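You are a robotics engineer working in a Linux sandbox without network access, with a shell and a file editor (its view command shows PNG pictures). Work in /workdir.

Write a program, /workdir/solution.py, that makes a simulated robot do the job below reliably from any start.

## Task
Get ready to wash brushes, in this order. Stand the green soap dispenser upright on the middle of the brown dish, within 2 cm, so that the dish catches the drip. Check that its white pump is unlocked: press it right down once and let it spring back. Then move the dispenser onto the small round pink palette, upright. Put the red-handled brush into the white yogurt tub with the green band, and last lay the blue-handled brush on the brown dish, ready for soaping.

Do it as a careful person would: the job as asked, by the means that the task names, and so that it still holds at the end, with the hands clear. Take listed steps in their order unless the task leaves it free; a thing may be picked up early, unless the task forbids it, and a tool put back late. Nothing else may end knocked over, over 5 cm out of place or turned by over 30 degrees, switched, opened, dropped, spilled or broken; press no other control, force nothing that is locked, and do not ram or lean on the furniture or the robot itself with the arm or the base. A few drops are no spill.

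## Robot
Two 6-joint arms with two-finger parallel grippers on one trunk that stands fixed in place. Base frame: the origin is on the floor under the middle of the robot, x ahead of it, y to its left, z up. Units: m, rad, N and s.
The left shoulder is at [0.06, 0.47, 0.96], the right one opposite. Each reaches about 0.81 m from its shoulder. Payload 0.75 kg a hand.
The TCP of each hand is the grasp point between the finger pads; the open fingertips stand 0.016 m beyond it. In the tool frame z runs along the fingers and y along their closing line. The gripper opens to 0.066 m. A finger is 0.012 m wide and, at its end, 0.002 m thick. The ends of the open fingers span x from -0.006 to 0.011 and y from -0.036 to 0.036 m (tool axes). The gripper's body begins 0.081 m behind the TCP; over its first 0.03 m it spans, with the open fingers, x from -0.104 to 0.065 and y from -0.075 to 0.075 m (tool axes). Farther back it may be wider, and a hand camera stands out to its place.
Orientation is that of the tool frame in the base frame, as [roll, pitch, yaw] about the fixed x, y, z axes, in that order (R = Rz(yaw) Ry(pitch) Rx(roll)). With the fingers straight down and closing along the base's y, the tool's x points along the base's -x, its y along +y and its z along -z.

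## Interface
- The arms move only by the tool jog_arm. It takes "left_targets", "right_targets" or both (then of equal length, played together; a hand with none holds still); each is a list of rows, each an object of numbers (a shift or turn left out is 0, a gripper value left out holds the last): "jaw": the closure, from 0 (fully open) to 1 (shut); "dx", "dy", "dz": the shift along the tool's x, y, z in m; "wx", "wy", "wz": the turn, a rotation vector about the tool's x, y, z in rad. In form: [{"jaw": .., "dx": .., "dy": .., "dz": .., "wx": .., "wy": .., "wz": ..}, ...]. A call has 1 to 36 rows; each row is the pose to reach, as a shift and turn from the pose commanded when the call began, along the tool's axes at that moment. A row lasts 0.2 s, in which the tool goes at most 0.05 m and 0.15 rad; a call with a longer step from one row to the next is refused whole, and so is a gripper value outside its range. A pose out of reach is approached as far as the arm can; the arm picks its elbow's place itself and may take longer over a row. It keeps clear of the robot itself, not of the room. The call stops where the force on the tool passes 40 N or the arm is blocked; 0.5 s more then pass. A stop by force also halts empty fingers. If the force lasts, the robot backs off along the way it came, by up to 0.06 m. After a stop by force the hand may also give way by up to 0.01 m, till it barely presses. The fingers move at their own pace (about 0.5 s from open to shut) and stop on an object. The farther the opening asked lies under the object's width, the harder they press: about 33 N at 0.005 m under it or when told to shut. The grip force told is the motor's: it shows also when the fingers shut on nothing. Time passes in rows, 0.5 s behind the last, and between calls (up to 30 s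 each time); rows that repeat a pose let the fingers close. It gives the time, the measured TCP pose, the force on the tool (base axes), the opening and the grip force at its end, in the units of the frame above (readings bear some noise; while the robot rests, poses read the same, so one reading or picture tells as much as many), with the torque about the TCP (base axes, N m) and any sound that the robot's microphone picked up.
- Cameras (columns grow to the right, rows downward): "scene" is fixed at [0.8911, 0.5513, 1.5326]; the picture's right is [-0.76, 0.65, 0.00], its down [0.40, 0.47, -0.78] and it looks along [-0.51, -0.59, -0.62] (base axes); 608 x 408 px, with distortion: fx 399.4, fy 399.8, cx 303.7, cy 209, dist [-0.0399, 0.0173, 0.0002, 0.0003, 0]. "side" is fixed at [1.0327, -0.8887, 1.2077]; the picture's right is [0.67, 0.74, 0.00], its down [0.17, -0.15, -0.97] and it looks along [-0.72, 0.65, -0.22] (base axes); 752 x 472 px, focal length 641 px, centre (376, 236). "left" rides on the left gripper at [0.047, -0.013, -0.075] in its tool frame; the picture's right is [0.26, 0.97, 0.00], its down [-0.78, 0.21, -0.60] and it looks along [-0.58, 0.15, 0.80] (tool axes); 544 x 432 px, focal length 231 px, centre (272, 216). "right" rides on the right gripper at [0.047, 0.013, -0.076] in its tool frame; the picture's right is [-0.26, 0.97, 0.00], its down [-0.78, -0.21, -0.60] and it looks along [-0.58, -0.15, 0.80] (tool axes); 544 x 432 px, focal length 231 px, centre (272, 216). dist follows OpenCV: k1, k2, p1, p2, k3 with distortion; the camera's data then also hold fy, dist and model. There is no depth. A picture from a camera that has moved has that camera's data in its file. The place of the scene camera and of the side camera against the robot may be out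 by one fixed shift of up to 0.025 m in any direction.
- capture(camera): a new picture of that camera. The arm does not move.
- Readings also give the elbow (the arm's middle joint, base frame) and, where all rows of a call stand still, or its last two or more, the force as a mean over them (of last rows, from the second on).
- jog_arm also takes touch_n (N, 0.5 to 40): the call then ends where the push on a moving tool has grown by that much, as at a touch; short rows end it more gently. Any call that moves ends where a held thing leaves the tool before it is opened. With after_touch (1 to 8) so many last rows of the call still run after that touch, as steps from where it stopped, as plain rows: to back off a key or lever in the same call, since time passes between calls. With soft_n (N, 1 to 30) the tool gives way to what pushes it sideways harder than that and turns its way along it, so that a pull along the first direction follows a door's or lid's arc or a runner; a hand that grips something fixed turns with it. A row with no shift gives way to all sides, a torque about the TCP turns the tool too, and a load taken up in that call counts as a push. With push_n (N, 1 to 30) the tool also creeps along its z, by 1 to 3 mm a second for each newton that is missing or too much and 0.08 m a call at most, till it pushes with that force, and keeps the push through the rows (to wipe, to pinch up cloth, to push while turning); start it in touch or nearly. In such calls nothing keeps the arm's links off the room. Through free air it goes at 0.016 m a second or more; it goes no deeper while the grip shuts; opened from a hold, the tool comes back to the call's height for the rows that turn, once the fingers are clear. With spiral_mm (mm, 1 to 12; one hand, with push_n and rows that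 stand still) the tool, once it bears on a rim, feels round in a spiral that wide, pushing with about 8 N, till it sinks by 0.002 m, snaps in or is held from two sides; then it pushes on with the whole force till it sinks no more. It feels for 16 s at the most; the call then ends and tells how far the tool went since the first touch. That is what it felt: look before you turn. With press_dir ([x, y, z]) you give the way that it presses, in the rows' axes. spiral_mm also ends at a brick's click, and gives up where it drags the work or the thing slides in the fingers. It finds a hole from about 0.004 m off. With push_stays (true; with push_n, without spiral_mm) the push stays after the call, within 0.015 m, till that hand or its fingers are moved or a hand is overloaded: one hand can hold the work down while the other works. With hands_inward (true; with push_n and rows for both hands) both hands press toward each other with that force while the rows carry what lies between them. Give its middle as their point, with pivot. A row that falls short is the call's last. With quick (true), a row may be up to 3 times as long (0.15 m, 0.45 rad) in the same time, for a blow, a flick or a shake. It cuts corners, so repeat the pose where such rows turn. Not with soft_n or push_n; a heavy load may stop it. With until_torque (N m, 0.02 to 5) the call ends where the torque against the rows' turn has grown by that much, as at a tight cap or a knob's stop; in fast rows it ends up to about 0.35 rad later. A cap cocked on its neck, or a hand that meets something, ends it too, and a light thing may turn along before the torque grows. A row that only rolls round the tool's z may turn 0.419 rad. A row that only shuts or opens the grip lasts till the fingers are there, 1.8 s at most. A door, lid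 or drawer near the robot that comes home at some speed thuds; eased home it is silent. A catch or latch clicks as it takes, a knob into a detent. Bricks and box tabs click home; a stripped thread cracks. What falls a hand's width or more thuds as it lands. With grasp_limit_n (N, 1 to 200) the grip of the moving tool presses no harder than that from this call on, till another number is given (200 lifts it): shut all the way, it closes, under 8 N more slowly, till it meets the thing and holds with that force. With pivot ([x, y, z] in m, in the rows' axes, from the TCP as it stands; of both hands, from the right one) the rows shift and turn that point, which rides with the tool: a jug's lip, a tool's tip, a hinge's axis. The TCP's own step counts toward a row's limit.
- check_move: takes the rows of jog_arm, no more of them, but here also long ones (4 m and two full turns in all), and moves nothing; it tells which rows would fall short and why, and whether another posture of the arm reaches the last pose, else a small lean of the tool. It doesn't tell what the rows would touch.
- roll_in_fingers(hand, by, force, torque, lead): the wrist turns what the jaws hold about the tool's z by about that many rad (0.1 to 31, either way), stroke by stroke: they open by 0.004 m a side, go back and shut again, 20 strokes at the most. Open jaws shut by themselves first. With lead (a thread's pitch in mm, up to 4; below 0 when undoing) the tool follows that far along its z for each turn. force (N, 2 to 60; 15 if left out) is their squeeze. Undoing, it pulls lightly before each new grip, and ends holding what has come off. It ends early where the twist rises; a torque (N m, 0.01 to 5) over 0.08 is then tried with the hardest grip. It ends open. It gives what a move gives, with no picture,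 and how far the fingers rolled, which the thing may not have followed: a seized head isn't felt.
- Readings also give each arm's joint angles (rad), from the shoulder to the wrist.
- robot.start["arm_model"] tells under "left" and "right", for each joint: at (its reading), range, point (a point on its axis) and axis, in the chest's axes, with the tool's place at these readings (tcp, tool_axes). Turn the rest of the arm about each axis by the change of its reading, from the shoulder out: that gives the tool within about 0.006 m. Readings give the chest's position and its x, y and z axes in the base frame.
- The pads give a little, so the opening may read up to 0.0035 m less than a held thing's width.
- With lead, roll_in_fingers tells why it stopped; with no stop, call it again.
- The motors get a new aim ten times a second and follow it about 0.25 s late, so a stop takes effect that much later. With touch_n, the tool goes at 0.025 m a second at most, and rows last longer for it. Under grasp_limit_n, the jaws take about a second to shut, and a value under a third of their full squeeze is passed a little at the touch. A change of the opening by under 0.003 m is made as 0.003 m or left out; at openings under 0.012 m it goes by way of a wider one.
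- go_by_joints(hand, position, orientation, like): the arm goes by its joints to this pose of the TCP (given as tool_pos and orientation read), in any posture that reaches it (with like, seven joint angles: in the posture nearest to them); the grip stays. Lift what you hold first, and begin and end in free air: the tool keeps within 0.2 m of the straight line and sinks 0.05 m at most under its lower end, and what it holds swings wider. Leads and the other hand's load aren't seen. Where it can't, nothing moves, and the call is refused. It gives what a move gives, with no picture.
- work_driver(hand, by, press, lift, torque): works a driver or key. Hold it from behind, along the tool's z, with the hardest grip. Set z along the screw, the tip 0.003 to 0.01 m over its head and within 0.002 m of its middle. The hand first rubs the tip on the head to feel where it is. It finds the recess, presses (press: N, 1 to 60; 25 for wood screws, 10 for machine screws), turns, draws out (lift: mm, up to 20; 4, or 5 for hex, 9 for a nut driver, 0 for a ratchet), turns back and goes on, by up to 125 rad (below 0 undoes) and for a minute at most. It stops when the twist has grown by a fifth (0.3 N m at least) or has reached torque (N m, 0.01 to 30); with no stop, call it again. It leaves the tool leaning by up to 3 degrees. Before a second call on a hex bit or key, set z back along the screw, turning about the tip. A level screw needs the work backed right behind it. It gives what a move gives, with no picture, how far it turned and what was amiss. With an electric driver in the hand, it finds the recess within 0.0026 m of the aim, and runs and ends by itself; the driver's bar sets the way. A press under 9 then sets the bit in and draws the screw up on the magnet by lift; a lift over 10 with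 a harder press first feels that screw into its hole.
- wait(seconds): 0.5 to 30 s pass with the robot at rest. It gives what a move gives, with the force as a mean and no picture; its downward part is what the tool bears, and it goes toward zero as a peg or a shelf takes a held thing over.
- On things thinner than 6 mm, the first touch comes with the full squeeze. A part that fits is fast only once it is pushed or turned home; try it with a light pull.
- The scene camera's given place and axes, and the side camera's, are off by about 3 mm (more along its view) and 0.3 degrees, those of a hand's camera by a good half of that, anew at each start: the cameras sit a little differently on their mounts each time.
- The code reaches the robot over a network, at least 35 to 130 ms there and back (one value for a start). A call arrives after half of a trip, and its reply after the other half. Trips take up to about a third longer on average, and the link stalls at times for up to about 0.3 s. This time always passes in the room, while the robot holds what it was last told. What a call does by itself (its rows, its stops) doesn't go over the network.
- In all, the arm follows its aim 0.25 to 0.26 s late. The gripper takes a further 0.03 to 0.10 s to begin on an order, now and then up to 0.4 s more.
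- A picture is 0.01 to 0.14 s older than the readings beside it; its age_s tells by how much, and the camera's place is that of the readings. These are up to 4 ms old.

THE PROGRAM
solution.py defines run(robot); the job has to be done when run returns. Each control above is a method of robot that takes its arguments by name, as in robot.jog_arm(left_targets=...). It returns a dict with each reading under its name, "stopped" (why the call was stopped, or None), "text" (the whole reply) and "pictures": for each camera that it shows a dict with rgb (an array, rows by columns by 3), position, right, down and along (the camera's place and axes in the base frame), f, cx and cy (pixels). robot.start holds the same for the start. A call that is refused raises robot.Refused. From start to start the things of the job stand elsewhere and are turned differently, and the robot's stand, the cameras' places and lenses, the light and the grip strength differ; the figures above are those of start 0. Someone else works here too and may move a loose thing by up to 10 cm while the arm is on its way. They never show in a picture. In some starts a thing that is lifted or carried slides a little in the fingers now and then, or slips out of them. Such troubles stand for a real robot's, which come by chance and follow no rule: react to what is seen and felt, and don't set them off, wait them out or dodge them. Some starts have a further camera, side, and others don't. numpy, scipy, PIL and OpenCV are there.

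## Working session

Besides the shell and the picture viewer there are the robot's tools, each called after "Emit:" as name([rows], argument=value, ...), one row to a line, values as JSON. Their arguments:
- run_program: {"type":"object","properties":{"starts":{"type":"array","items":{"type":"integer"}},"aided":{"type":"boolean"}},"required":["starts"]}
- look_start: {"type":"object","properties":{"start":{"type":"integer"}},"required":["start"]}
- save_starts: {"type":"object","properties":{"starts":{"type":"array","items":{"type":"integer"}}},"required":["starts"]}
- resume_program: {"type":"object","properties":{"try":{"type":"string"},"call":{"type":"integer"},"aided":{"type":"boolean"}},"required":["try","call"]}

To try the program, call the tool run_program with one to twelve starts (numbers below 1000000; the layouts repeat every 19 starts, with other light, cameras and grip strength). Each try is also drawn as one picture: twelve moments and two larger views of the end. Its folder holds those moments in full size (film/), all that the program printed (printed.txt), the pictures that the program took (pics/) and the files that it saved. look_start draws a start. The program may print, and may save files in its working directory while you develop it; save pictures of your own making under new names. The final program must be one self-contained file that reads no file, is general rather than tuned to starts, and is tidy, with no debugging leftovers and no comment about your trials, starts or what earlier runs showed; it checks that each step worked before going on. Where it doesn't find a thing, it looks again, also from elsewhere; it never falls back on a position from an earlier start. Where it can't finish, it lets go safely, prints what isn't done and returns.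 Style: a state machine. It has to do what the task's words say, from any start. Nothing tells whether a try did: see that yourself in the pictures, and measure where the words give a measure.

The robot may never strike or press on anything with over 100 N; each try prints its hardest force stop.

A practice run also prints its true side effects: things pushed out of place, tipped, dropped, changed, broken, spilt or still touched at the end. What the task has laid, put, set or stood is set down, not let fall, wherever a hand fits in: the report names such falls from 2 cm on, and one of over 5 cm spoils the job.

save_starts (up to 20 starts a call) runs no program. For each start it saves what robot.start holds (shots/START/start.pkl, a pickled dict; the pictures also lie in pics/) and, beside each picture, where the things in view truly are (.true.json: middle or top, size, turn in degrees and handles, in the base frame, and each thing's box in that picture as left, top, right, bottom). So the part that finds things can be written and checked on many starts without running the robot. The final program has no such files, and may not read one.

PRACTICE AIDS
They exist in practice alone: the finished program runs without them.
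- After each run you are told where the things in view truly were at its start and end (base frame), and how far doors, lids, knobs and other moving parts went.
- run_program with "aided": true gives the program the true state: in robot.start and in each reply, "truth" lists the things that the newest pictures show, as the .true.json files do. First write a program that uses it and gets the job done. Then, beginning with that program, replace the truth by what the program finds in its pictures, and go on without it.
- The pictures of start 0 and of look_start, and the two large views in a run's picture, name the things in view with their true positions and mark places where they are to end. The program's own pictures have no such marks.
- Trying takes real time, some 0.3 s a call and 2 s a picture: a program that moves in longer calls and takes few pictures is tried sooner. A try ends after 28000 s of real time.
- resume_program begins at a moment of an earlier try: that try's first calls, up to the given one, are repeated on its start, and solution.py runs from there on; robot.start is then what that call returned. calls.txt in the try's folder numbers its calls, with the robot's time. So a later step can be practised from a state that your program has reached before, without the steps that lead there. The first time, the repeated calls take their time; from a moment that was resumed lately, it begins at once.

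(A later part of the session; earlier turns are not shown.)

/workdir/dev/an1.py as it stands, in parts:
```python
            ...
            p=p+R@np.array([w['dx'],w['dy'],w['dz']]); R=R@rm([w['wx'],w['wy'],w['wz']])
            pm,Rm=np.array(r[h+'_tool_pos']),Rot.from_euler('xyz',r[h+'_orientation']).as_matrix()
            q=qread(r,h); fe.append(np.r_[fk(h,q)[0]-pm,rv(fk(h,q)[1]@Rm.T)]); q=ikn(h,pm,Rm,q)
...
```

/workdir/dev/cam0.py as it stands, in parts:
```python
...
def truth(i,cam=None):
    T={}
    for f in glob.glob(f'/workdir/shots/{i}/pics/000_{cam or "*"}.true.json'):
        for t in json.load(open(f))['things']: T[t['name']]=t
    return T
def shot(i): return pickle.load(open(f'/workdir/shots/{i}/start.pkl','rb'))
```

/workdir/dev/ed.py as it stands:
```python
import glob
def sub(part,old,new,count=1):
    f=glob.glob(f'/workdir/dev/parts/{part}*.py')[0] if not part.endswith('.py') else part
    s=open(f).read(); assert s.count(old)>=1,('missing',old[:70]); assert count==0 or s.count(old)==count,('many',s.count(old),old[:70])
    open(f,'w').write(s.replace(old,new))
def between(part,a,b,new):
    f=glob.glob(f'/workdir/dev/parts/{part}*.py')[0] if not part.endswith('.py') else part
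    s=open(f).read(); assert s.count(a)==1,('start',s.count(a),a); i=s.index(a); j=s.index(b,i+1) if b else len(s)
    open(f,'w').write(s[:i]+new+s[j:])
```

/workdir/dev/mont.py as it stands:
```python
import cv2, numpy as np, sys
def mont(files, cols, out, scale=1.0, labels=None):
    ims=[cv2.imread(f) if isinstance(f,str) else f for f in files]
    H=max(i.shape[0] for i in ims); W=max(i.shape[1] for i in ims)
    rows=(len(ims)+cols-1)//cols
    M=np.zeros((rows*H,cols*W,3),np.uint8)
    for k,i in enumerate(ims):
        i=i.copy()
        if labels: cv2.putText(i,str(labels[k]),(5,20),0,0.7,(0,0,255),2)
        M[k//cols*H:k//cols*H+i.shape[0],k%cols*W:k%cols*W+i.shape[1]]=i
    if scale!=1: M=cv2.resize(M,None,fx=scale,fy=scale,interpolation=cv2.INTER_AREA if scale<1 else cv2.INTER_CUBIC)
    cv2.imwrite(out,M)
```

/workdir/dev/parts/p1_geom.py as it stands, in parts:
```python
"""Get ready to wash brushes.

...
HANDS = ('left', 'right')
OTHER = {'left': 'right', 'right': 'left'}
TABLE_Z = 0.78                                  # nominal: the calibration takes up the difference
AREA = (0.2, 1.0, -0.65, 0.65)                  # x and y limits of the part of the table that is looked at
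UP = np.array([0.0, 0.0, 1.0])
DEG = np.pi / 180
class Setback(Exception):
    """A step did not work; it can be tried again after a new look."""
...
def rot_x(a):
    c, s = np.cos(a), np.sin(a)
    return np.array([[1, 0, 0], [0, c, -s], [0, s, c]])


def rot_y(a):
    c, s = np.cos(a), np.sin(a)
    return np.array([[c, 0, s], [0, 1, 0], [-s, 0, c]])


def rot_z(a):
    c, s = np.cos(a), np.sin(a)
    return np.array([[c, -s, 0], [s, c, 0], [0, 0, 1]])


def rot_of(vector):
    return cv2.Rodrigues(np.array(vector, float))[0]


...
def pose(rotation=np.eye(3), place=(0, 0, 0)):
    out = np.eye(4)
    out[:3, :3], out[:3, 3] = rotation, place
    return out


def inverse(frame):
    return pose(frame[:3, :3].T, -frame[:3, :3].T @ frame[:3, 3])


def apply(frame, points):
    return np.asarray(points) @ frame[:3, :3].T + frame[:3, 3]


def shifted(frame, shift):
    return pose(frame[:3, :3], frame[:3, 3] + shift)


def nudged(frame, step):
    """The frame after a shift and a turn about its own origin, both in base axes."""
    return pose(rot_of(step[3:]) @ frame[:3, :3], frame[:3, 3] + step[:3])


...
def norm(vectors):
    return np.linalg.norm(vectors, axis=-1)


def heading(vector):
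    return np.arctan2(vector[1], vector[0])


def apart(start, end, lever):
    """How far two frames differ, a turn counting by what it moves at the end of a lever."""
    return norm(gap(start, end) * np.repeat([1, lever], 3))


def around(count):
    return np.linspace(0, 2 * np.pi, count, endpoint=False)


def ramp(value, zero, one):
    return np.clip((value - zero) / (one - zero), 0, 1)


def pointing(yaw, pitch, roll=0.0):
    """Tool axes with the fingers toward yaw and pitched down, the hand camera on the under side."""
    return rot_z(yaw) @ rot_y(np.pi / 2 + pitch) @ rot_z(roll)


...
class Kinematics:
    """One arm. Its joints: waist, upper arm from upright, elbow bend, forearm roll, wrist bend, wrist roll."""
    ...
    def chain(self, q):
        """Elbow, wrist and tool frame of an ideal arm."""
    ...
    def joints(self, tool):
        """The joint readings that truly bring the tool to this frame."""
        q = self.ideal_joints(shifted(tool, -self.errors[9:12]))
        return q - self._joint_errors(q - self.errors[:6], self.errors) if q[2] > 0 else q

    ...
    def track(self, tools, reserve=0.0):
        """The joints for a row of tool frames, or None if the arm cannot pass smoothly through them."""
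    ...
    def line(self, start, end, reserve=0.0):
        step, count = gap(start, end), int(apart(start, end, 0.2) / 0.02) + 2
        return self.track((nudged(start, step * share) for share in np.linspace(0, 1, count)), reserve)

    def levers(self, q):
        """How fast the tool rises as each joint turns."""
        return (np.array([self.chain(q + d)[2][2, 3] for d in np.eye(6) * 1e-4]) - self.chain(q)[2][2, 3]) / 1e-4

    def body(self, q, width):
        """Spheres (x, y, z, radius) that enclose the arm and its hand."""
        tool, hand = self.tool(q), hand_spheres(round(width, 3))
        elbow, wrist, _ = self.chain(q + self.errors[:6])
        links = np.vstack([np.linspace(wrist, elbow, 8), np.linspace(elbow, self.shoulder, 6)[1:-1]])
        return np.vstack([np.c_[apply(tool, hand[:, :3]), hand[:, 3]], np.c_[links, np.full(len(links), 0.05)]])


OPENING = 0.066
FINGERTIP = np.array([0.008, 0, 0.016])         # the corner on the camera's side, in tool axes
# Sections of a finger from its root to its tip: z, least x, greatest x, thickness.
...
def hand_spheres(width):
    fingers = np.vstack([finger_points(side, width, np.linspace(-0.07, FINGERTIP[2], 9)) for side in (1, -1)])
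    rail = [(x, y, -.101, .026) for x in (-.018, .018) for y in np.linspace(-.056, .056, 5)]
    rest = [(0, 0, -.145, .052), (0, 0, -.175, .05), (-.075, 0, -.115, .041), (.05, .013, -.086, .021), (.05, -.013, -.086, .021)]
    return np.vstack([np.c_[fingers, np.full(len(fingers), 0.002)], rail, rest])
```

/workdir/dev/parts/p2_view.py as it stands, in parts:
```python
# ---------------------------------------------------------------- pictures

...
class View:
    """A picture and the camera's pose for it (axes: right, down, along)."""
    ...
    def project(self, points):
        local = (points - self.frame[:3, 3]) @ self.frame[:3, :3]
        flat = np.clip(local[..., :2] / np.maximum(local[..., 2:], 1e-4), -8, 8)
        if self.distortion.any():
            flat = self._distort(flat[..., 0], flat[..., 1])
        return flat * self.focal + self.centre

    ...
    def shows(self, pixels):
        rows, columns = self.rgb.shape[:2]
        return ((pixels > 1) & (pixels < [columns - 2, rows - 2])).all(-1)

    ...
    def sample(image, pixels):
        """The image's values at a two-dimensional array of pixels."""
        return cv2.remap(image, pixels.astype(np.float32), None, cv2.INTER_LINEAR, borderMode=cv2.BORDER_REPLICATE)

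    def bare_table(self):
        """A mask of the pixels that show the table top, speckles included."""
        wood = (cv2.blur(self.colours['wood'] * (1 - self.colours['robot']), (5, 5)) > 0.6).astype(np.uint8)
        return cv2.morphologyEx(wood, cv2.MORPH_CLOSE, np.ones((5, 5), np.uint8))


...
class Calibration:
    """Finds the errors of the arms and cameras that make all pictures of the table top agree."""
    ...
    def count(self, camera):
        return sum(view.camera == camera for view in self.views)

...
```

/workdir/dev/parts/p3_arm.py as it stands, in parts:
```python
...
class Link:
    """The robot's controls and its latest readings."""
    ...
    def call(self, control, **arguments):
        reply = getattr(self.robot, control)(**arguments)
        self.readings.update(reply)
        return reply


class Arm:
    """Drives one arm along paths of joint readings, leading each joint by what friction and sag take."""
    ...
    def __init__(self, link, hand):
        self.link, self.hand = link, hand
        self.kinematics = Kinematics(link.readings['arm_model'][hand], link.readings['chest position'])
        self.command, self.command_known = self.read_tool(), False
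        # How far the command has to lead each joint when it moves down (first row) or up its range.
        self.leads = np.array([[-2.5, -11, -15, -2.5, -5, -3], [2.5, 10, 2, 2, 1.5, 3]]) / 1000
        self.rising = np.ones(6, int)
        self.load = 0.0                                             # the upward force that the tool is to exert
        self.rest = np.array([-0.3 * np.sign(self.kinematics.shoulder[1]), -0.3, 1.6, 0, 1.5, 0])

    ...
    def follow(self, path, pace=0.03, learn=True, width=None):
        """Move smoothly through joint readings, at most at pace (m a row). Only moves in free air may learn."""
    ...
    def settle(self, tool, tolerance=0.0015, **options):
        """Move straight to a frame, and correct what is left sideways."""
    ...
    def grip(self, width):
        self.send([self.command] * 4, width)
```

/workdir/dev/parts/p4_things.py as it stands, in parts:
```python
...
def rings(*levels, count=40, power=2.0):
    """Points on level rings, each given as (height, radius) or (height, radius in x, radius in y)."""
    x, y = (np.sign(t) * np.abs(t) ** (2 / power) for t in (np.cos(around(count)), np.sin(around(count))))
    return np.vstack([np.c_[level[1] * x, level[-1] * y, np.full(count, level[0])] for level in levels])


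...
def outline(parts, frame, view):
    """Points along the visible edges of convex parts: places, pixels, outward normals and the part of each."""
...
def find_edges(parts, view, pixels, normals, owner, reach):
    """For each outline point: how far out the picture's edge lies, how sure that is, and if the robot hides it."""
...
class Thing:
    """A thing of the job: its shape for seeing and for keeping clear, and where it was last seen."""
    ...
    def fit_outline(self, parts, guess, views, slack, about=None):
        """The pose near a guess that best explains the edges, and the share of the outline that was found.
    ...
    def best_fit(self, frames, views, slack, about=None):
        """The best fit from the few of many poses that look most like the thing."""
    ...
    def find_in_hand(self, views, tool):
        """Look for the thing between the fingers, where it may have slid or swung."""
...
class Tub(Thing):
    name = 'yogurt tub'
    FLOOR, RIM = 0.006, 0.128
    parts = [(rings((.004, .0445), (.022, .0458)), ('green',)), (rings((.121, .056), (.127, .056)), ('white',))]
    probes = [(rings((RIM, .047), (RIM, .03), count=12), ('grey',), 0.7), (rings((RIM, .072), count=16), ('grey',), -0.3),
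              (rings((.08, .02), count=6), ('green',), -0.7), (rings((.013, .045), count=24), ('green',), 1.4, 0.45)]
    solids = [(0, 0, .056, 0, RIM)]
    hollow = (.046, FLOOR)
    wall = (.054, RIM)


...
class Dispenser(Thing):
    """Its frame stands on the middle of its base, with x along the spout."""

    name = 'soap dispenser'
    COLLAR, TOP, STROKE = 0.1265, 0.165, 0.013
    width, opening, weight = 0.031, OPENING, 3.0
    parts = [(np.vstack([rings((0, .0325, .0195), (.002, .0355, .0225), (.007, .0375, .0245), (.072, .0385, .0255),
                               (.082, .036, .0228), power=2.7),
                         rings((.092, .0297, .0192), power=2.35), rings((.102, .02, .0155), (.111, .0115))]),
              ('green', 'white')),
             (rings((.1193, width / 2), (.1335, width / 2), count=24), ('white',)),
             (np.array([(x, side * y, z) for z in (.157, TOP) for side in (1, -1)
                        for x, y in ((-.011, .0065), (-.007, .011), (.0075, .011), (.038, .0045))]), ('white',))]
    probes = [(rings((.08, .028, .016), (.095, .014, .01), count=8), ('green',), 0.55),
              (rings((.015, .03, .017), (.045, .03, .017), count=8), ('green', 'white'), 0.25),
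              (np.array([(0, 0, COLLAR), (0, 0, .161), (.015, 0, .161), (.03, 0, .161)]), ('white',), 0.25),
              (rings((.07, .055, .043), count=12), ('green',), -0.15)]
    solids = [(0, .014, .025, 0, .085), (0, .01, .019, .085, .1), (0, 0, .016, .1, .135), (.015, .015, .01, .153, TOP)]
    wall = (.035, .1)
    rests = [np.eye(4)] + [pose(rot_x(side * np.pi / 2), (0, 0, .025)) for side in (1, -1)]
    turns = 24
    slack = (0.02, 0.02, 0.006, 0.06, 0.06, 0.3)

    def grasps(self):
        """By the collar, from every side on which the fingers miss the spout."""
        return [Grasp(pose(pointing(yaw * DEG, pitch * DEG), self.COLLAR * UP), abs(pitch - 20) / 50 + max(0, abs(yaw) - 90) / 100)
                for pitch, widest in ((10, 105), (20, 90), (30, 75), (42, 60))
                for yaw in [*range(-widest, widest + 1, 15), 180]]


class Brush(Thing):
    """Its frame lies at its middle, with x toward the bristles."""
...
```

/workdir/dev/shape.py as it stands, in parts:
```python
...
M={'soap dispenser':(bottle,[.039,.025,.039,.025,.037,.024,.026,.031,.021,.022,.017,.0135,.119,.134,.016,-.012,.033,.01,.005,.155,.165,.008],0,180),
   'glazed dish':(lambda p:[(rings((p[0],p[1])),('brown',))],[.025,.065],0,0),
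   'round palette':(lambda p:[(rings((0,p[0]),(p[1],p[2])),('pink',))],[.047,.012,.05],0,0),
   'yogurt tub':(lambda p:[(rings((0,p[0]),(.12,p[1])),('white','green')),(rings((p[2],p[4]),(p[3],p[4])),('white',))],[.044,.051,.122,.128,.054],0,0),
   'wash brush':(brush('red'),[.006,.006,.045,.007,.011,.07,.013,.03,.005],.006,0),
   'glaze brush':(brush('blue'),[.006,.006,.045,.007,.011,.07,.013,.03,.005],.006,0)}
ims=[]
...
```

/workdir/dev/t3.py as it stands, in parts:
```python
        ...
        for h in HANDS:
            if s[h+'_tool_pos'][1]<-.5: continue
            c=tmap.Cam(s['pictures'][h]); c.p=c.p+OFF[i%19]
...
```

```bash
cd /workdir/dev; cat > parts/p5_plan.py <<'E'
# ---------------------------------------------------------------- planning

class Room:
    """What the arms have to keep clear of: the table, the things of the job and whatever else stands there."""

    CELL = 0.01
    LEVELS = 28

    def __init__(self, things):
        self.things = things
        self.cells = np.moveaxis(np.mgrid[AREA[0]:AREA[1]:self.CELL, AREA[2]:AREA[3]:self.CELL, TABLE_Z:TABLE_Z + 1][..., 0], 0, -1)
        self.table = np.zeros(self.cells.shape[:2], bool)
        self.clutter_gap = np.ones(self.table.shape + (self.LEVELS,))

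    def map_clutter(self, views):
        """Space is free where a camera has seen bare table through it."""
        masks = [view.bare_table() for view in views]

        def free(points):
            pixels = [view.project(points) for view in views]
            return np.any([view.shows(at) & (view.sample(mask, at) > 0) for view, mask, at in zip(views, masks, pixels)], 0)

        bare = free(self.cells)
        corners = cv2.convexHull(np.argwhere(ndimage.binary_opening(bare, np.ones((6, 6))))[:, ::-1].astype(np.int32))
        self.table = cv2.fillConvexPoly(np.zeros(bare.shape, np.uint8), corners, 1) > 0
        unknown = np.all([thing.distance(self.cells) > 0.015 for thing in self.things], 0)
        covered = ndimage.binary_opening(self.table & unknown & ~bare, np.ones((4, 4)))
        solid = np.zeros(self.clutter_gap.shape, bool)
        if covered.any():
            columns = self.cells[covered][:, None] + np.arange(self.LEVELS)[:, None] * self.CELL * UP
            solid[covered] = np.cumsum(free(columns), axis=1) == 0
            self.clutter_gap = (ndimage.distance_transform_edt(~solid) - 1.5) * self.CELL

    def _look_up(self, grid, points):
        index = np.round((points - self.cells[0, 0]) / self.CELL).astype(int)[..., :grid.ndim]
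        return grid[tuple(np.moveaxis(np.clip(index, 0, np.array(grid.shape) - 1), -1, 0))]

    def gaps(self, points, ignored=()):
        """From each point to the nearest thing that stands on the table."""
        return np.min([self._look_up(self.clutter_gap, points)] +
                      [thing.distance(points) for thing in self.things if thing not in ignored and thing.frame is not None], 0)

    def clearance(self, spheres, ignored=()):
        """The least free room round each set of spheres. Fingertips may just reach the table."""
        points = spheres[..., :3]
        return (np.minimum(self.gaps(points, ignored), points[..., 2] - TABLE_Z + 0.006) - spheres[..., 3]).min(-1)

    def has_space(self, thing, frame):
        skin = apply(frame, thing.skin)
        return self._look_up(self.table, skin - (0.02, 0, 0)).all() and self.gaps(skin, [thing]).min() > 0.025


Goal = collections.namedtuple('Goal', 'frame cost')
Plan = collections.namedtuple('Plan', 'arm grasp approach carry goal retreat')


class Planner:
    """Chooses arms, grasps and paths. Paths are arrays of joint readings."""

    RESERVE = 0.17              # joint range kept in hand for corrections after a closer look
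    STAND_OFF = 0.07

    def __init__(self, arms, room):
        self.arms, self.room = arms, room

    def clearance(self, arm, path, width, ignored=()):
        """For each posture, the least free room to the table, the things and the other arm."""
        bodies = np.array([arm.kinematics.body(q, width) for q in path])
        other = self.arms[OTHER[arm.hand]].body()
        return np.minimum(self.room.clearance(bodies, ignored), [self.between(body, other) - 0.02 for body in bodies])

    @staticmethod
    def between(spheres, others):
        return (cdist(spheres[:, :3], others[:, :3]) - spheres[:, 3:] - others[:, 3]).min()

    @staticmethod
    def strain(arm, q):
        return np.exp(-arm.kinematics.margins(q) / 0.25).sum() * 2

    def transit(self, arm, goal):
        """A free path for the empty hand, or None."""
        def raised(q, angle):
            return q - (0, angle, 0, 0, 0, 0)

        start, fallback = arm.q, None
        routes = [[]] + [[raised(start, a), raised(goal, b)] for a, b in ((.12, .12), (0, .3), (.3, 0), (.3, .3), (.5, .5))]
        for route in routes + [[raised(start, 0.3), arm.rest, raised(goal, 0.3)], [arm.rest]]:
            stops = [start, *route, goal]
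            path = np.vstack([np.linspace(a, b, int(np.abs((b - a) * [1, 1, 1, .4, .4, .25]).max() / 0.04) + 2)
                              for a, b in zip(stops, stops[1:])])
            room = self.clearance(arm, path, OPENING)
            way = np.r_[0, np.cumsum(norm(np.diff([arm.kinematics.tool(q)[:3, 3] for q in path], axis=0)))]
            wanted = np.minimum(0.025, np.minimum(room[0] + 0.15 * way, room[-1] + 0.15 * (way[-1] - way)) - 0.004)
            if (room >= wanted).all():
                return path
            if fallback is None and (room >= np.minimum(wanted, 0.005)).all():
                fallback = path
        return fallback

    def way_out(self, arm, tool, width, thing, reserve):
        """The straight path back from a tool frame at a thing, and its cost; or None."""
        path = arm.kinematics.line(tool, shifted(tool, -self.STAND_OFF * tool[:3, 2]), reserve)
        if path is None or arm.kinematics.margins(path[0]).min() < reserve:
            return None
        bodies = np.array([arm.kinematics.body(q, width) for q in path])
        if self.room.clearance(bodies, [thing]).min() < (0 if reserve else -0.003):
            return None
        room = (self.room.gaps(bodies[..., :3], [thing]) - bodies[..., 3]).min()
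        return path, max(self.strain(arm, q) for q in path) + 1.5 * ramp(room, 0.015, 0)

    def carry(self, arm, thing, grasp, start, end):
        """A low path that takes the held thing from one posture to just above another, or None."""
        kinematics, hold = arm.kinematics, inverse(grasp)
        first, last = kinematics.tool(start), kinematics.tool(end)
        skin = apply(hold, thing.skin)
        margins = 0.012 + 0.05 * norm(skin)
        across = last[:3, 3] - first[:3, 3]
        shares = np.linspace(0, 1, int(max(norm(across) / 0.02, np.abs(end - start).max() / 0.12)) + 2)
        options = []
        for bow in (0, 0.07, -0.07, 0.15, -0.15):
            tools = []
            for share in shares:
                axes = kinematics.tool(start + share * (end - start))[:3, :3]
                upward = axes @ (first[2, :3] + share * (last[2, :3] - first[2, :3]))
                hinge = np.cross(upward, UP)
                tool = pose(rot_of(hinge / (norm(hinge) + 1e-9) * np.arctan2(norm(hinge), upward[2])) @ axes,
                            first[:3, 3] + share * across + bow * np.sin(np.pi * share) * rot_z(heading(across))[:, 1])
                tool[2, 3] -= apply(tool, skin)[:, 2].min() - TABLE_Z
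                spheres = np.vstack([np.c_[skin, margins], hand_spheres(thing.width) + (0, 0, 0, 0.005)])
                while (lack := -self.room.clearance(np.c_[apply(tool, spheres[:, :3]), spheres[:, 3]], [thing])) > 0:
                    tool[2, 3] += max(lack, 0.004) + 1e-4
                tools.append(tool)
            tools = np.array(tools)
            heights = np.array([apply(tool, skin)[:, 2].min() for tool in tools])
            rows_apart = np.abs(np.subtract.outer(range(len(tools)), range(len(tools))))
            tools[:, 2, 3] += (heights - 0.015 * np.maximum(rows_apart - 1, 0)).max(1) - heights
            rise, over = kinematics.line(first, tools[0]), kinematics.track(tools)
            if rise is not None and over is not None and kinematics.line(tools[-1], last) is not None:
                options.append((heights[1:-1].max(initial=0) + 0.2 * abs(bow), np.vstack([rise, over])))
                if heights.max() < max(heights[0], heights[-1]) + 0.03:
                    break
        return min(options, key=lambda option: option[0], default=(0, None))[1]

    def pickups(self, thing, frame):
        """The ways to take a thing that lies at a frame, as (cost, arm, grasp, approach)."""
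        found = []
        for arm, grasp in itertools.product(self.arms.values(), thing.grasps()):
            if way := self.way_out(arm, frame @ grasp.tool, thing.opening, thing, self.RESERVE):
                found.append((grasp.cost + way[1], arm, grasp.tool, way[0][::-1]))
        return found

    def delivery(self, thing, pickups, goals, reserve=RESERVE):
        """The best plan that joins one of the pickups to one of the goals, or None."""
        options = []
        for (cost, arm, grasp, approach), goal in itertools.product(pickups, goals):
            q = arm.kinematics.joints(goal.frame @ grasp)
            if arm.kinematics.margins(q).min() >= reserve:
                cost += goal.cost + 0.15 * np.abs(q - approach[-1]).sum()
                options.append((cost + self.strain(arm, q), cost, Plan(arm, grasp, approach, None, goal.frame, None)))
        reachable = []
        for _, cost, plan in sorted(options, key=lambda option: option[0]):
            if way := self.way_out(plan.arm, plan.goal @ plan.grasp, thing.opening, thing, reserve):
                reachable.append((cost + way[1], plan._replace(retreat=way[0])))
            if len(reachable) == 30:
                break
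        for _, plan in sorted(reachable, key=lambda option: option[0]):
            carry = self.carry(plan.arm, thing, plan.grasp, plan.approach[-1], plan.retreat[0])
            if carry is not None:
                return plan._replace(carry=carry)
        return None

    def free_spots(self, thing, near):
        """For each free place on the table, nearest first, the goals that set the thing down there."""
        spots = np.mgrid[0.34:0.7:0.04, -0.4:0.41:0.04, TABLE_Z:TABLE_Z + 1].reshape(3, -1).T
        for spot in spots[np.argsort(norm(spots[:, :2] - near[:2]))]:
            frames = [pose(rot_z(yaw), spot) @ thing.rests[0] for yaw in around(12)]
            if goals := [Goal(frame, 0) for frame in frames if self.room.has_space(thing, frame)]:
                yield goals

    def stopover(self, thing, pickups, goals):
        """A plan that sets the thing down where a second grasp, by either hand, can take it to a goal."""
        for spot in itertools.islice(self.free_spots(thing, np.array([0.42, 0.0])), 40):
            onward = []
            for frame, _ in spot:
                again = self.pickups(thing, frame)
                if len(again) > 2 and self.delivery(thing, again, goals, 1.3 * self.RESERVE):
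                    onward.append(Goal(frame, 5 / len(again)))
            if plan := self.delivery(thing, pickups, onward):
                return plan
        return None

    def press(self, dispenser):
        """The best plan that sets shut fingertips on the pump, or None."""
        options = []
        for arm, yaw, pitch in itertools.product(self.arms.values(), around(24), (20, 30, 40, 50)):
            grasp = pose(pointing(yaw, pitch * DEG), dispenser.TOP * UP) @ pose(place=-FINGERTIP)
            pressed = arm.kinematics.joints(shifted(dispenser.frame @ grasp, -0.05 * UP))
            way = self.way_out(arm, shifted(dispenser.frame @ grasp, 0.012 * UP), 0, dispenser, 2 * self.RESERVE)
            if way and arm.kinematics.margins(pressed).min() > 2 * self.RESERVE:
                give = np.abs(arm.kinematics.levers(pressed) / arm.STIFFNESS)[3:].sum()
                options.append((way[1] + abs(pitch - 30) / 40 + 300 * give,
                                Plan(arm, grasp, way[0][::-1], way[0][:1], dispenser.frame, way[0])))
        return min(options, key=lambda option: option[0], default=(0, None))[1]

    def lookout(self, plan, target):
        """A path for the idle arm to where it sees a point of the other's work without being in its way."""
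        arm = self.arms[OTHER[plan.arm.hand]]
        sweep = np.vstack([plan.arm.kinematics.body(q, 0)[-30:] for q in np.vstack([plan.approach, plan.carry, plan.retreat])[::2]])
        working = plan.arm.kinematics.body(plan.carry[-1], 0)
        facing = heading(target - arm.kinematics.shoulder)
        for distance, turn, pitch in itertools.product((0.32, 0.4, 0.5), (0, 25, -25, 50, -50), (40, 28, 55)):
            sight = pointing(facing + turn * DEG, pitch * DEG)[:, 2]
            tool = pose(pointing(facing + turn * DEG, (pitch + 18) * DEG), target - distance * sight) @ pose(place=-CAMERA)
            q = arm.kinematics.joints(tool)
            ray = np.c_[target - np.linspace(0.08, distance, 12)[:, None] * sight, np.full(12, 0.02)]
            if (arm.kinematics.margins(q).min() > self.RESERVE and self.clearance(arm, [q], OPENING)[0] > 0.04
                    and self.between(arm.kinematics.body(q, OPENING), sweep) > 0.07
                    and min(self.between(ray, working), self.room.clearance(ray)) > 0
                    and (path := self.transit(arm, q)) is not None):
                return path
        return self.transit(arm, arm.rest)


E
cat > parts/p6_job.py <<'E'
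# ---------------------------------------------------------------- the steps

class Step:
    """Bring a thing to a base."""

    def __init__(self, words, thing, base):
        self.words, self.thing, self.base = words, thing, base

    def offset(self, point=(0, 0, 0)):
        """How far a point of the thing is from the base's middle, and how high over the table."""
        point = apply(self.thing.frame, point)
        return norm(point[:2] - self.base.place[:2]), point[2] - TABLE_Z

    def over_base(self, height):
        return np.r_[self.base.place[:2], TABLE_Z + height]

    def find_result(self, views):
        """Find the thing after it has been let go."""
        return self.thing.find(views, self.thing.slack)


class Stand(Step):
    def goals(self):
        return [Goal(pose(rot_z(heading(self.thing.frame[:, 0]) + yaw), self.over_base(self.base.FLOOR)), 0)
                for yaw in around(24)]

    def holds(self):
        aside, height = self.offset()
        return aside < 0.012 and abs(height - self.base.FLOOR) < 0.008 and self.thing.frame[2, 2] > np.cos(4 * DEG)


class Press(Stand):
    pass


class LayAcross(Step):
    def goals(self):
        return [Goal(pose(rot_z(heading(self.thing.frame[:, 0]) + yaw), self.over_base(self.base.RIM + Brush.RADIUS - 0.001)), 0)
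                for yaw in around(24)]

    def holds(self):
        aside, height = self.offset()
        ends = [self.offset((end, 0, 0))[1] for end in (-Brush.HALF, Brush.HALF)]
        return aside < 0.025 and height < self.base.RIM + 0.02 and min(ends) > 0.015


class PutIn(Step):
    def leaning(self, tip, yaw, lean, spin=0.0):
        return pose(rot_z(yaw) @ rot_y(np.pi / 2 - lean) @ rot_x(spin), tip) @ pose(place=(-Brush.HALF, 0, 0))

    def goals(self):
        """Bristles down on the floor, leaning nearly as it will rest against the rim."""
        return [Goal(self.leaning(self.over_base(self.base.FLOOR + 0.005) + 0.05 * lean * rot_z(yaw)[:, 0], yaw, lean, spin),
                     cost + 0.5 * abs(np.sin(spin)))
                for lean, cost in ((27 * DEG, 0), (15 * DEG, 1)) for yaw in around(16) for spin in around(8)]

    def holds(self):
        return any(aside < 0.055 and height < 0.05
                   for aside, height in (self.offset((end, 0, 0)) for end in (-Brush.HALF, Brush.HALF)))

    def find_result(self, views):
        tips = self.over_base(self.base.FLOOR) + rings((0, .012), (0, .026), (0, .04), count=12)
        rim = self.over_base(self.base.RIM) + rings((0, .046), count=60)
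        frames = [self.leaning(tip, heading(tip - rest), np.arctan2(norm((tip - rest)[:2]), rest[2] - tip[2]))
                  for tip in tips for rest in rim]
        fit = self.thing.best_fit(np.array(frames), views, (0.005, 0.005, 0.005, 0.06, 0.06, 0.06))
        if fit.grade >= self.thing.GOOD_GRADE:
            self.thing.frame = fit.frame
        return self.thing.find(views)


# ---------------------------------------------------------------- the state machine

State = enum.Enum('State', 'CALIBRATE SEARCH CHOOSE TAKE CARRY SET_DOWN PRESS CHECK RECOVER GIVE_UP END')


class Job:
    """Each state is a method of the same name that returns the next state."""

    # Poses from which the left hand looks over the table: x, y, z, and yaw, pitch, roll in degrees.
    SURVEY = [(.45, .30, 1.08, -30, 90, 80), (.48, .16, 1.08, -35, 85, 0), (.38, .25, 1.04, -40, 60, 0)]
    SEARCH = [(.36, .16, 1.08, -10, 90, 0), (.52, .20, 1.10, -20, 80, 0), (.40, .38, 1.06, -60, 75, 0), (.33, .18, 1.04, 10, 65, 0)]
    MOST_TRIES = 12

    def __init__(self, robot):
        self.link = Link(robot)
        self.arms = {hand: Arm(self.link, hand) for hand in HANDS}
        self.calibration = Calibration({hand: arm.kinematics for hand, arm in self.arms.items()})
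        self.things = []
        dispenser, tub, dish, palette = (kind(self.things) for kind in (Dispenser, Tub, Dish, Palette))
        red, blue = Brush(self.things, 'red'), Brush(self.things, 'blue')
        self.things += [dispenser, tub, dish, palette, red, blue]
        self.room = Room(self.things)
        self.planner = Planner(self.arms, self.room)
        self.lasting = [Stand('stand the dispenser on the palette', dispenser, palette),
                        PutIn('put the red brush into the tub', red, tub),
                        LayAcross('lay the blue brush on the dish', blue, dish)]
        self.to_do = [Stand('stand the dispenser on the dish', dispenser, dish),
                      Press('press the pump and let it spring back', dispenser, dish), *self.lasting]
        self.tries = 0
        self.plan, self.goals, self.held = None, None, None

    def run(self):
        state = State.CALIBRATE
        while state is not State.END:
            try:
                state = getattr(self, state.name.lower())()
            except (Setback, self.link.robot.Refused) as trouble:
                print(f'Setback: {trouble}.')
                state = State.END if state is State.GIVE_UP else State.RECOVER
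        for step in self.to_do:
            print(f'Not done: {step.words}.')

    # ---- seeing and moving

    def view(self, camera, picture=None):
        arm = self.arms.get(camera)
        view = View(camera, picture or self.link.call('capture', camera=camera)['pictures'][camera], arm)
        self.calibration.place(view, learn=not (self.held and arm is self.plan.arm))
        return view

    def look(self, *cameras, ignored=None):
        """Take pictures and bring the places of the things up to date."""
        views = [self.view(camera) for camera in ('scene', *cameras)]
        for thing in self.things:
            if thing is not ignored:
                thing.find(views)
        return views

    def go(self, arm, q, width=OPENING):
        path = self.planner.transit(arm, q)
        if path is None:
            raise Setback(f'the {arm.hand} arm has no free way')
        arm.follow(path, width=width)

    def overlook(self, x, y, z, yaw, pitch, roll):
        """Bring both hands to mirrored poses over the table, the one nearer to the middle first."""
        for arm in sorted(self.arms.values(), key=lambda arm: arm.tool[1, 3] * arm.side):
            tool = pose(pointing(arm.side * yaw * DEG, pitch * DEG, arm.side * roll * DEG), (x, arm.side * y, z))
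            self.go(arm, arm.kinematics.joints(tool))

    def watch(self, target):
        """Post the idle hand so that it sees a point of the planned work."""
        path = self.planner.lookout(self.plan, target)
        if path is None:
            raise Setback('the idle arm cannot make way')
        self.arms[OTHER[self.plan.arm.hand]].follow(path, width=OPENING)

    def draw_near(self, *cameras):
        """Go to the start of the planned approach. Tells whether everything is still where the plan expects it."""
        before = [thing.frame for thing in self.things]
        self.go(self.plan.arm, self.plan.approach[0])
        self.look(*cameras)
        return self.to_do[0].thing.seen and all(apart(frame, thing.frame, 0.04) < 0.015 for frame, thing in zip(before, self.things))

    def withdraw(self, arm, width):
        """Open the hand and draw it straight back."""
        arm.load, self.held = 0.0, None
        arm.grip(width)
        back = -self.planner.STAND_OFF * arm.tool[:3, 2]
        for shift in (back, back / 2, 0.04 * UP):
            if arm.kinematics.line(arm.tool, shifted(arm.tool, shift)) is not None:
                return arm.line(shifted(arm.tool, shift), learn=False)

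    def grip_holds(self):
        return -0.006 < self.plan.arm.width - self.held.width < 0.004

    def finish_step(self):
        print(f'Done: {self.to_do.pop(0).words}.')
        self.tries = 0

    # ---- states

    def calibrate(self):
        views = [self.view(camera, self.link.robot.start['pictures'][camera]) for camera in ('scene', *HANDS)]
        for place in self.SURVEY:
            self.overlook(*place)
            views += [self.view(hand) for hand in HANDS]
        for thing in self.things:
            thing.find(views)
        if not all(thing.seen for thing in self.things):
            return State.SEARCH
        self.room.map_clutter(views)
        return State.CHOOSE

    def search(self):
        """Look from one place after another until the things are found."""
        views = []
        for place in self.SEARCH:
            self.overlook(*place)
            views = [self.view(camera) for camera in ('scene', *HANDS)] + views[1:3]
            for thing in self.things:
                thing.find(views, thing.slack)
            step = self.to_do[0]
            if all(thing.frame is not None for thing in self.things):
                step.find_result(views)
                if step.thing.seen and step.base.seen:
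                    return State.CHOOSE
        print('Not found:', ', '.join(thing.name for thing in self.things if not thing.seen))
        return State.GIVE_UP

    def choose(self):
        """Tick off the present step if it holds, or plan the next move for it."""
        if not self.to_do:
            return State.CHECK
        step = self.to_do[0]
        self.tries += 1
        if step.thing.seen and step.holds() and not isinstance(step, Press):
            self.finish_step()
            return State.CHOOSE
        if self.tries > self.MOST_TRIES:
            return State.GIVE_UP
        if not step.thing.seen and self.tries > 1:
            return State.SEARCH
        if isinstance(step, Press) and step.holds():
            self.plan = self.planner.press(step.thing)
            following = State.PRESS
        else:
            pickups = self.planner.pickups(step.thing, step.thing.frame)
            self.plan, self.goals = self.planner.delivery(step.thing, pickups, step.goals()), step.goals
            if pickups and not self.plan:
                self.plan = stopover = self.planner.stopover(step.thing, pickups, step.goals())
                self.goals = lambda: [Goal(stopover.goal, 0)]
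            following = State.TAKE
        if not self.plan:
            raise Setback(f'no way was found to {step.words}')
        return following

    def take(self):
        arm, thing = self.plan.arm, self.to_do[0].thing
        self.watch(apply(arm.kinematics.tool(self.plan.carry[-1]) @ inverse(self.plan.grasp), thing.skin.mean(0)))
        if not self.draw_near(arm.hand):
            return State.CHOOSE
        tool = thing.frame @ self.plan.grasp
        arm.settle(shifted(tool, -0.018 * tool[:3, 2]), width=thing.opening)
        arm.line(tool, 0.008, learn=False)
        arm.grip(0)
        self.held = thing
        if not self.grip_holds():
            raise Setback(f'the fingers missed the {thing.name}')
        self.plan = self.plan._replace(grasp=inverse(thing.frame) @ arm.tool)
        arm.load = thing.weight
        return State.CARRY

    def replan(self):
        """Plan on from where the held thing is: to its goal, or else to any free place on the table."""
        arm, thing = self.plan.arm, self.held
        holding = [(0, arm, inverse(thing.frame) @ arm.tool, arm.q[None])]
        plan = self.planner.delivery(thing, holding, self.goals(), 0)
        for spot in () if plan else itertools.islice(self.planner.free_spots(thing, thing.place), 30):
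            if plan := self.planner.delivery(thing, holding, spot):
                self.goals = lambda: spot
                break
        if not plan:
            raise Setback(f'no place was found for the {thing.name}')
        self.plan = plan

    def carry(self):
        """Bring the thing over its goal, and see how it sits in the hand and where the goal is now."""
        arm, thing = self.plan.arm, self.held
        thing.frame = arm.tool @ inverse(self.plan.grasp)
        self.replan()
        for _ in range(4):
            arm.follow(self.plan.carry, 0.02)
            if not self.grip_holds():
                raise Setback(f'the {thing.name} has slipped')
            thing.frame = arm.tool @ inverse(self.plan.grasp)
            thing.find_in_hand(self.look(*HANDS, ignored=thing), arm.tool)
            self.replan()
            if apart(arm.tool, arm.kinematics.tool(self.plan.carry[-1]), 0.05) < 0.03:
                return State.SET_DOWN
        raise Setback(f'the {thing.name} does not come to rest over its place')

    def set_down(self):
        arm, thing, step = self.plan.arm, self.held, self.to_do[0]
        tool = self.plan.goal @ self.plan.grasp
        arm.settle(arm.kinematics.tool(self.plan.carry[-1]), 0.003)
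        arm.settle(shifted(tool, 0.01 * UP))
        arm.line(tool, 0.005, learn=False)
        arm.load = 0.0
        arm.line(shifted(tool, -0.001 * UP), 0.005, learn=False)
        thing.frame = self.plan.goal
        self.withdraw(arm, thing.opening)
        step.find_result(self.look(*HANDS, ignored=thing))
        return State.CHOOSE

    def press(self):
        """Lean on the pump harder and harder until it goes no deeper, then let it up."""
        arm, step = self.plan.arm, self.to_do[0]
        dispenser = step.thing
        self.watch(dispenser.place + 0.1 * UP)
        if not (self.draw_near(*HANDS) and step.holds()):
            return State.CHOOSE
        tool = dispenser.frame @ self.plan.grasp
        arm.settle(shifted(tool, 0.012 * UP), width=0)
        arm.line(tool, 0.005, learn=False)
        depths = [0.0, 0.0]
        for force in range(3, 34, 3):
            arm.load = -force
            arm.line(shifted(tool, -(depths[-1] + 0.0015) * UP), learn=False)
            depths.append(tool[2, 3] - arm.tool[2, 3])
            if depths[-1] > 0.7 * dispenser.STROKE and depths[-1] - depths[-3] < 0.0008:
                break
        arm.load /= 2
        arm.line(arm.tool, learn=False)
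        arm.load = 0.0
        arm.line(shifted(tool, 0.015 * UP), 0.005, learn=False)
        self.withdraw(arm, OPENING)
        if depths[-1] < 0.7 * dispenser.STROKE:
            raise Setback('the pump did not go down')
        views = self.look(*HANDS)
        if not dispenser.pump_is_up(views):
            print('The pump has not sprung back.')
        self.finish_step()
        return State.CHOOSE

    def check(self):
        """With the hands clear, see that everything still holds."""
        for place in self.SEARCH:
            self.overlook(*place)
            views = self.look(*HANDS)
            for step in self.lasting:
                step.find_result(views)
            if all(step.thing.seen for step in self.lasting):
                break
        self.to_do = [step for step in self.lasting if not step.holds()]
        return State.CHOOSE if self.to_do else State.END

    def recover(self):
        """Go on with a thing that is still held; otherwise free the hand and look again."""
        self.tries += 1
        if self.tries > self.MOST_TRIES:
            return State.GIVE_UP
        if self.held and self.grip_holds():
            return State.CARRY
        if self.plan:
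            self.withdraw(self.plan.arm, self.held.opening if self.held else self.plan.arm.width)
            self.plan = None
        return State.SEARCH if self.to_do else State.CHECK

    def give_up(self):
        """Lower what is held until it rests, let go and clear the table."""
        if self.held:
            arm, thing = self.plan.arm, self.held
            skin = apply(arm.tool @ inverse(self.plan.grasp), thing.skin)
            drop = next(drop for drop in itertools.count(0, 0.002)
                        if min(self.room.gaps(skin - drop * UP, [thing]).min(), skin[:, 2].min() - drop - TABLE_Z) < 0)
            arm.line(shifted(arm.tool, -drop * UP), 0.008, learn=False)
            self.withdraw(arm, thing.opening)
        for arm in self.arms.values():
            self.go(arm, arm.rest)
        return State.END


def run(robot):
    Job(robot).run()
E
cat > m2.py <<'E'
from ed import *
sub('p1',"FINGERTIP = np","CAMERA = np.array([0.047, 0, -0.075])\nFINGERTIP = np")
sub('p3',"        self.rest = np.array([-0.3 * np.sign(self.kinematics.shoulder[1]), -0.3, 1.6, 0, 1.5, 0])","        self.side = np.sign(self.kinematics.shoulder[1])\n        self.rest = np.array([-0.3 * self.side, -0.3, 1.6, 0, 1.5, 0])")
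sub('p4','''    def grasps(self):
        """By the collar''','''    def pump_is_up(self, views):
        halfway = self.frame @ pose(place=-self.STROKE / 2 * UP)
        head, _ = self.fit_outline(self.parts[2:], halfway, views, (0.001, 0.001, 0.01, 0.005, 0.005, 0.1))
        return head[2, 3] > halfway[2, 3] - 0.001

    def grasps(self):
        """By the collar''')
E
python m2.py
cat > lib.py <<'E'
import glob, pickle, json, time, sys, types
for _f in sorted(glob.glob('/workdir/dev/parts/p*.py')): exec(compile(open(_f).read(),_f,'exec'))
np.set_printoptions(precision=4,suppress=True,linewidth=170)
from mont import mont
NAMES=['soap dispenser','yogurt tub','glazed dish','round palette','wash brush','glaze brush']
def read_tool(r,h): return pose(Rotation.from_euler('xyz',r[h+'_orientation']).as_matrix(),r[h+'_tool_pos'])
def kins(s): return {h:Kinematics(s['arm_model'][h],s['chest position']) for h in HANDS}
def truth(i,cam=None):
    T={}
    for f in glob.glob(f'/workdir/shots/{i}/pics/000_{cam or "*"}.true.json'):
        for t in json.load(open(f))['things']: T[t['name']]=t
    return T
def shot(i): return pickle.load(open(f'/workdir/shots/{i}/start.pkl','rb'))
class Refused(Exception): pass
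def job_of(start): return Job(types.SimpleNamespace(start=start,Refused=Refused))
def load(run):
    f=glob.glob(f'/workdir/runs/{run}/log.pkl')[0]; return pickle.load(open(f,'rb'))
def replay(run,upto=10**9):
    L=load(run); s=L[0][2]; J=job_of(s)
    V={(0,c):J.view(c,s['pictures'][c]) for c in ['scene','left','right']}
    for i,(n,k,r) in enumerate(L[:upto+1]):
        J.link.readings.update(r)
        if n=='capture' and k['camera']!='side': V[i]=J.view(k['camera'],r['pictures'][k['camera']])
    return V,J,L
def overlay(parts,T,v,size=380,pad=8):
    e=outline(parts,T,v)
    if e is None: return np.zeros((size,size,3),np.uint8)
    px=e[1]; c=(px.min(0)+px.max(0))/2; r=(px.max(0)-px.min(0)).max()/2+pad; k=size/(2*r)
    A=np.array([[k,0,size/2-k*c[0]],[0,k,size/2-k*c[1]]])
    im=cv2.warpAffine(v.rgb[...,::-1].clip(0,255).astype(np.uint8),A,(size,size),flags=cv2.INTER_CUBIC)
    o,s,h=find_edges(parts,v,*e[1:],3)
    for p,n,oo,ss,hh in zip(px,e[2],o,s,h):
        cv2.circle(im,(A@np.r_[p,1]).round().astype(int),1,(255,0,255) if hh else (255,255,0) if ss>.15 else (0,0,255),-1)
    return im
E
cat > t_plan.py <<'E'
"""Runs the whole state machine on a kinematic mock with perfect perception."""
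exec(open('lib.py').read())
class Mock:
    Refused=Refused
    def __init__(s,start): s.start=start; s.r=dict(start); s.K=kins(start); s.n=0; s.rows=0
    def go_by_joints(s,**k): return dict(s.r,stopped=None,text='')
def fake_follow(self,path,pace=0.03,learn=True,width=None):
    T=self.kinematics.chain(path[-1])[2]; r=self.link.readings; self.link.robot.n+=1
    r[self.hand+'_tool_pos']=T[:3,3]; r[self.hand+'_orientation']=Rotation.from_matrix(T[:3,:3]).as_euler('xyz')
    if width is not None: r[self.hand+'_grip_width']=width
Arm.follow=fake_follow
def fake_grip(self,w): self.link.readings[self.hand+'_grip_width']=w or J.to_do[0].thing.width
Arm.grip=fake_grip
Job.view=lambda *a:None
def find(self,*a,**k): self.seen=True; return 1
Thing.find=Thing.find_in_hand=find; PutIn.find_result=lambda *a:1; Dispenser.pump_is_up=lambda *a:True
def mc(self,v): self.table=self.cells[...,0]>.3
Room.map_clutter=mc
OUT=[]
_take=Job.take
def take(self):
    p=self.plan; t=self.to_do[0].thing; K=p.arm.kinematics
    hs=[apply(K.tool(q)@inverse(p.grasp),t.skin)[:,2].min()-TABLE_Z for q in p.carry]
    OUT.append('%s:%s x%.0f p%.0f>%.0f h%.0f m%.2f'%(t.name[:1],p.arm.hand[0].upper(),p.grasp[0,3]*1e3,-np.arcsin(K.tool(p.approach[-1])[2,2])/DEG,-np.arcsin(K.tool(p.retreat[0])[2,2])/DEG,max(hs)*1e3,min(K.margins(q).min() for q in p.carry)))
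    return _take(self)
Job.take=take
def press(self):
    p=self.plan; OUT.append('P:%s p%.0f'%(p.arm.hand[0].upper(),-np.arcsin(p.grasp[2,2])/DEG)); self.watch(self.things[0].place+.1*UP); self.draw_near(); self.finish_step(); return State.CHOOSE
Job.press=press
_lo=Planner.lookout
def lookout(self,plan,target):
    p=_lo(self,plan,target)
    if p is None or np.allclose(p[-1],self.arms[OTHER[plan.arm.hand]].rest): OUT.append('nolook')
    return p
Planner.lookout=lookout
import builtins
def print(*a):
    if not a[0].startswith('Done'): OUT.append(' '.join(map(str,a)))
def setup(i,jit):
    global J
    T=truth(i%40); J=Job(Mock(shot(i%40))); rng=np.random.default_rng(i)
    for t,n in zip(J.things,NAMES):
        d=T[n]; c=np.array(d['centre']); t.seen=True
        t.frame=pose(rot_z((d['yaw']+(180 if n==NAMES[0] else 0))*DEG*(t.turns>1)),[*c[:2],TABLE_Z])@t.rests[0]
    for t in J.things if jit else []:
        for _ in range(30):
            a=rng.uniform(0,7); F=nudged(t.frame,np.r_[jit*rng.uniform(.3,1)*rot_z(a)[:,0],0,0,rng.normal()*.4])
            sk=apply(F,t.skin)
            if J.room.gaps(sk,[t]).min()>.015 and F[0,3]>.34 and F[0,3]<.7: t.frame=F; break
    return J
if __name__=='__main__':
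  jit=float(sys.argv[1])
  for i in eval(sys.argv[2]):
    if len(truth(i%40))<7: continue
    setup(i,jit); OUT.clear(); t0=time.time(); J.run()
    builtins.print(i,'%.0fs'%(time.time()-t0),' | '.join(dict.fromkeys(OUT))[:420],flush=True)
E
timeout 550 python t_plan.py 0 "range(19)"
```

```text
0 13s s:R x0 p20>20 h47 m0.40 | P:R p30 | s:R x0 p20>20 h47 m0.36 | r:L x27 p78>78 h29 m0.59 | r:L x-68 p78>-11 h150 m0.25 | nolook | b:L x27 p78>78 h13 m0.41 | b:R x-89 p78>78 h49 m0.28
1 3s s:R x0 p20>20 h47 m0.36 | P:R p30 | s:R x0 p20>20 h48 m0.30 | r:L x-72 p78>30 h152 m0.44 | b:R x-92 p66>66 h140 m0.30
2 2s s:R x0 p20>20 h46 m0.53 | P:R p30 | s:R x0 p20>20 h48 m0.46 | r:L x-87 p90>19 h153 m0.24 | b:R x-89 p78>78 h98 m0.36
3 4s s:R x0 p20>20 h47 m0.44 | P:R p30 | s:R x0 p20>20 h47 m0.38 | r:L x-85 p78>-11 h153 m0.20 | b:L x-37 p78>78 h13 m0.39 | b:R x30 p66>66 h47 m0.32
4 7s s:R x0 p20>20 h47 m0.29 | P:R p30 | s:R x0 p20>20 h48 m0.36 | r:L x2 p78>78 h33 m0.46 | r:R x-89 p78>-7 h153 m0.15 | b:L x-89 p78>78 h51 m0.39
5 2s s:R x0 p20>20 h46 m0.19 | P:L p30 | s:L x0 p20>20 h47 m0.27 | r:L x-87 p90>-0 h152 m0.51 | b:L x-89 p78>78 h209 m0.20
6 3s s:R x0 p20>20 h47 m0.32 | P:R p30 | s:R x0 p20>20 h47 m0.38 | r:L x-70 p90>27 h148 m0.05 | b:L x-92 p66>66 h52 m0.21
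7 2s s:R x0 p20>20 h48 m0.34 | P:L p30 | s:R x0 p20>20 h47 m0.28 | r:L x-87 p90>27 h150 m0.52 | b:L x-89 p78>78 h52 m0.36
8 2s s:R x0 p20>20 h48 m0.52 | P:L p30 | s:R x0 p20>20 h47 m0.45 | r:L x-72 p78>30 h152 m0.57 | b:L x-2 p78>78 h47 m0.46
9 2s s:R x0 p20>20 h48 m0.61 | P:R p30 | s:R x0 p20>20 h48 m0.44 | r:L x-72 p78>30 h152 m0.47 | b:L x-89 p78>78 h50 m0.36
10 7s s:R x0 p20>20 h48 m0.34 | P:L p30 | s:L x0 p20>20 h47 m0.31 | r:L x23 p78>78 h148 m0.24 | r:L x-72 p78>39 h149 m0.09 | b:L x-92 p66>66 h52 m0.42
11 3s s:R x0 p20>20 h47 m0.25 | P:R p30 | s:R x0 p20>20 h48 m0.39 | nolook | r:L x-35 p90>15 h147 m0.48 | b:R x-89 p78>78 h49 m0.38
12 8s s:R x0 p20>20 h47 m0.45 | P:R p30 | s:R x0 p20>20 h48 m0.41 | r:L x30 p66>66 h13 m0.21 | r:L x-68 p78>-11 h152 m0.23 | b:R x-89 p78>78 h52 m0.45
13 2s s:R x0 p20>20 h47 m0.38 | P:R p30 | s:R x0 p20>20 h48 m0.37 | r:L x-95 p56>7 h153 m0.02 | b:L x-92 p66>66 h90 m0.21
14 2s s:L x0 p20>20 h48 m0.18 | P:L p30 | s:L x0 p20>20 h47 m0.40 | r:L x-89 p78>39 h153 m0.40 | b:L x-89 p78>78 h52 m0.35
15 2s s:R x0 p20>20 h48 m0.41 | P:R p30 | s:R x0 p20>20 h48 m0.51 | r:L x-87 p90>19 h150 m0.24 | b:L x-87 p90>90 h48 m0.43
16 2s s:R x0 p20>20 h48 m0.44 | P:R p30 | s:R x0 p20>20 h48 m0.57 | r:L x-72 p78>39 h152 m0.46 | b:L x27 p78>78 h48 m0.42
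17 2s s:R x0 p20>20 h46 m0.44 | P:R p30 | s:R x0 p20>20 h47 m0.38 | nolook | r:L x-87 p90>27 h153 m0.36 | b:L x-89 p78>78 h52 m0.27
18 2s s:R x0 p20>20 h47 m0.38 | P:R p30 | s:R x0 p20>20 h47 m0.37 | r:L x-72 p78>30 h152 m0.52 | b:L x-89 p78>78 h52 m0.32
```

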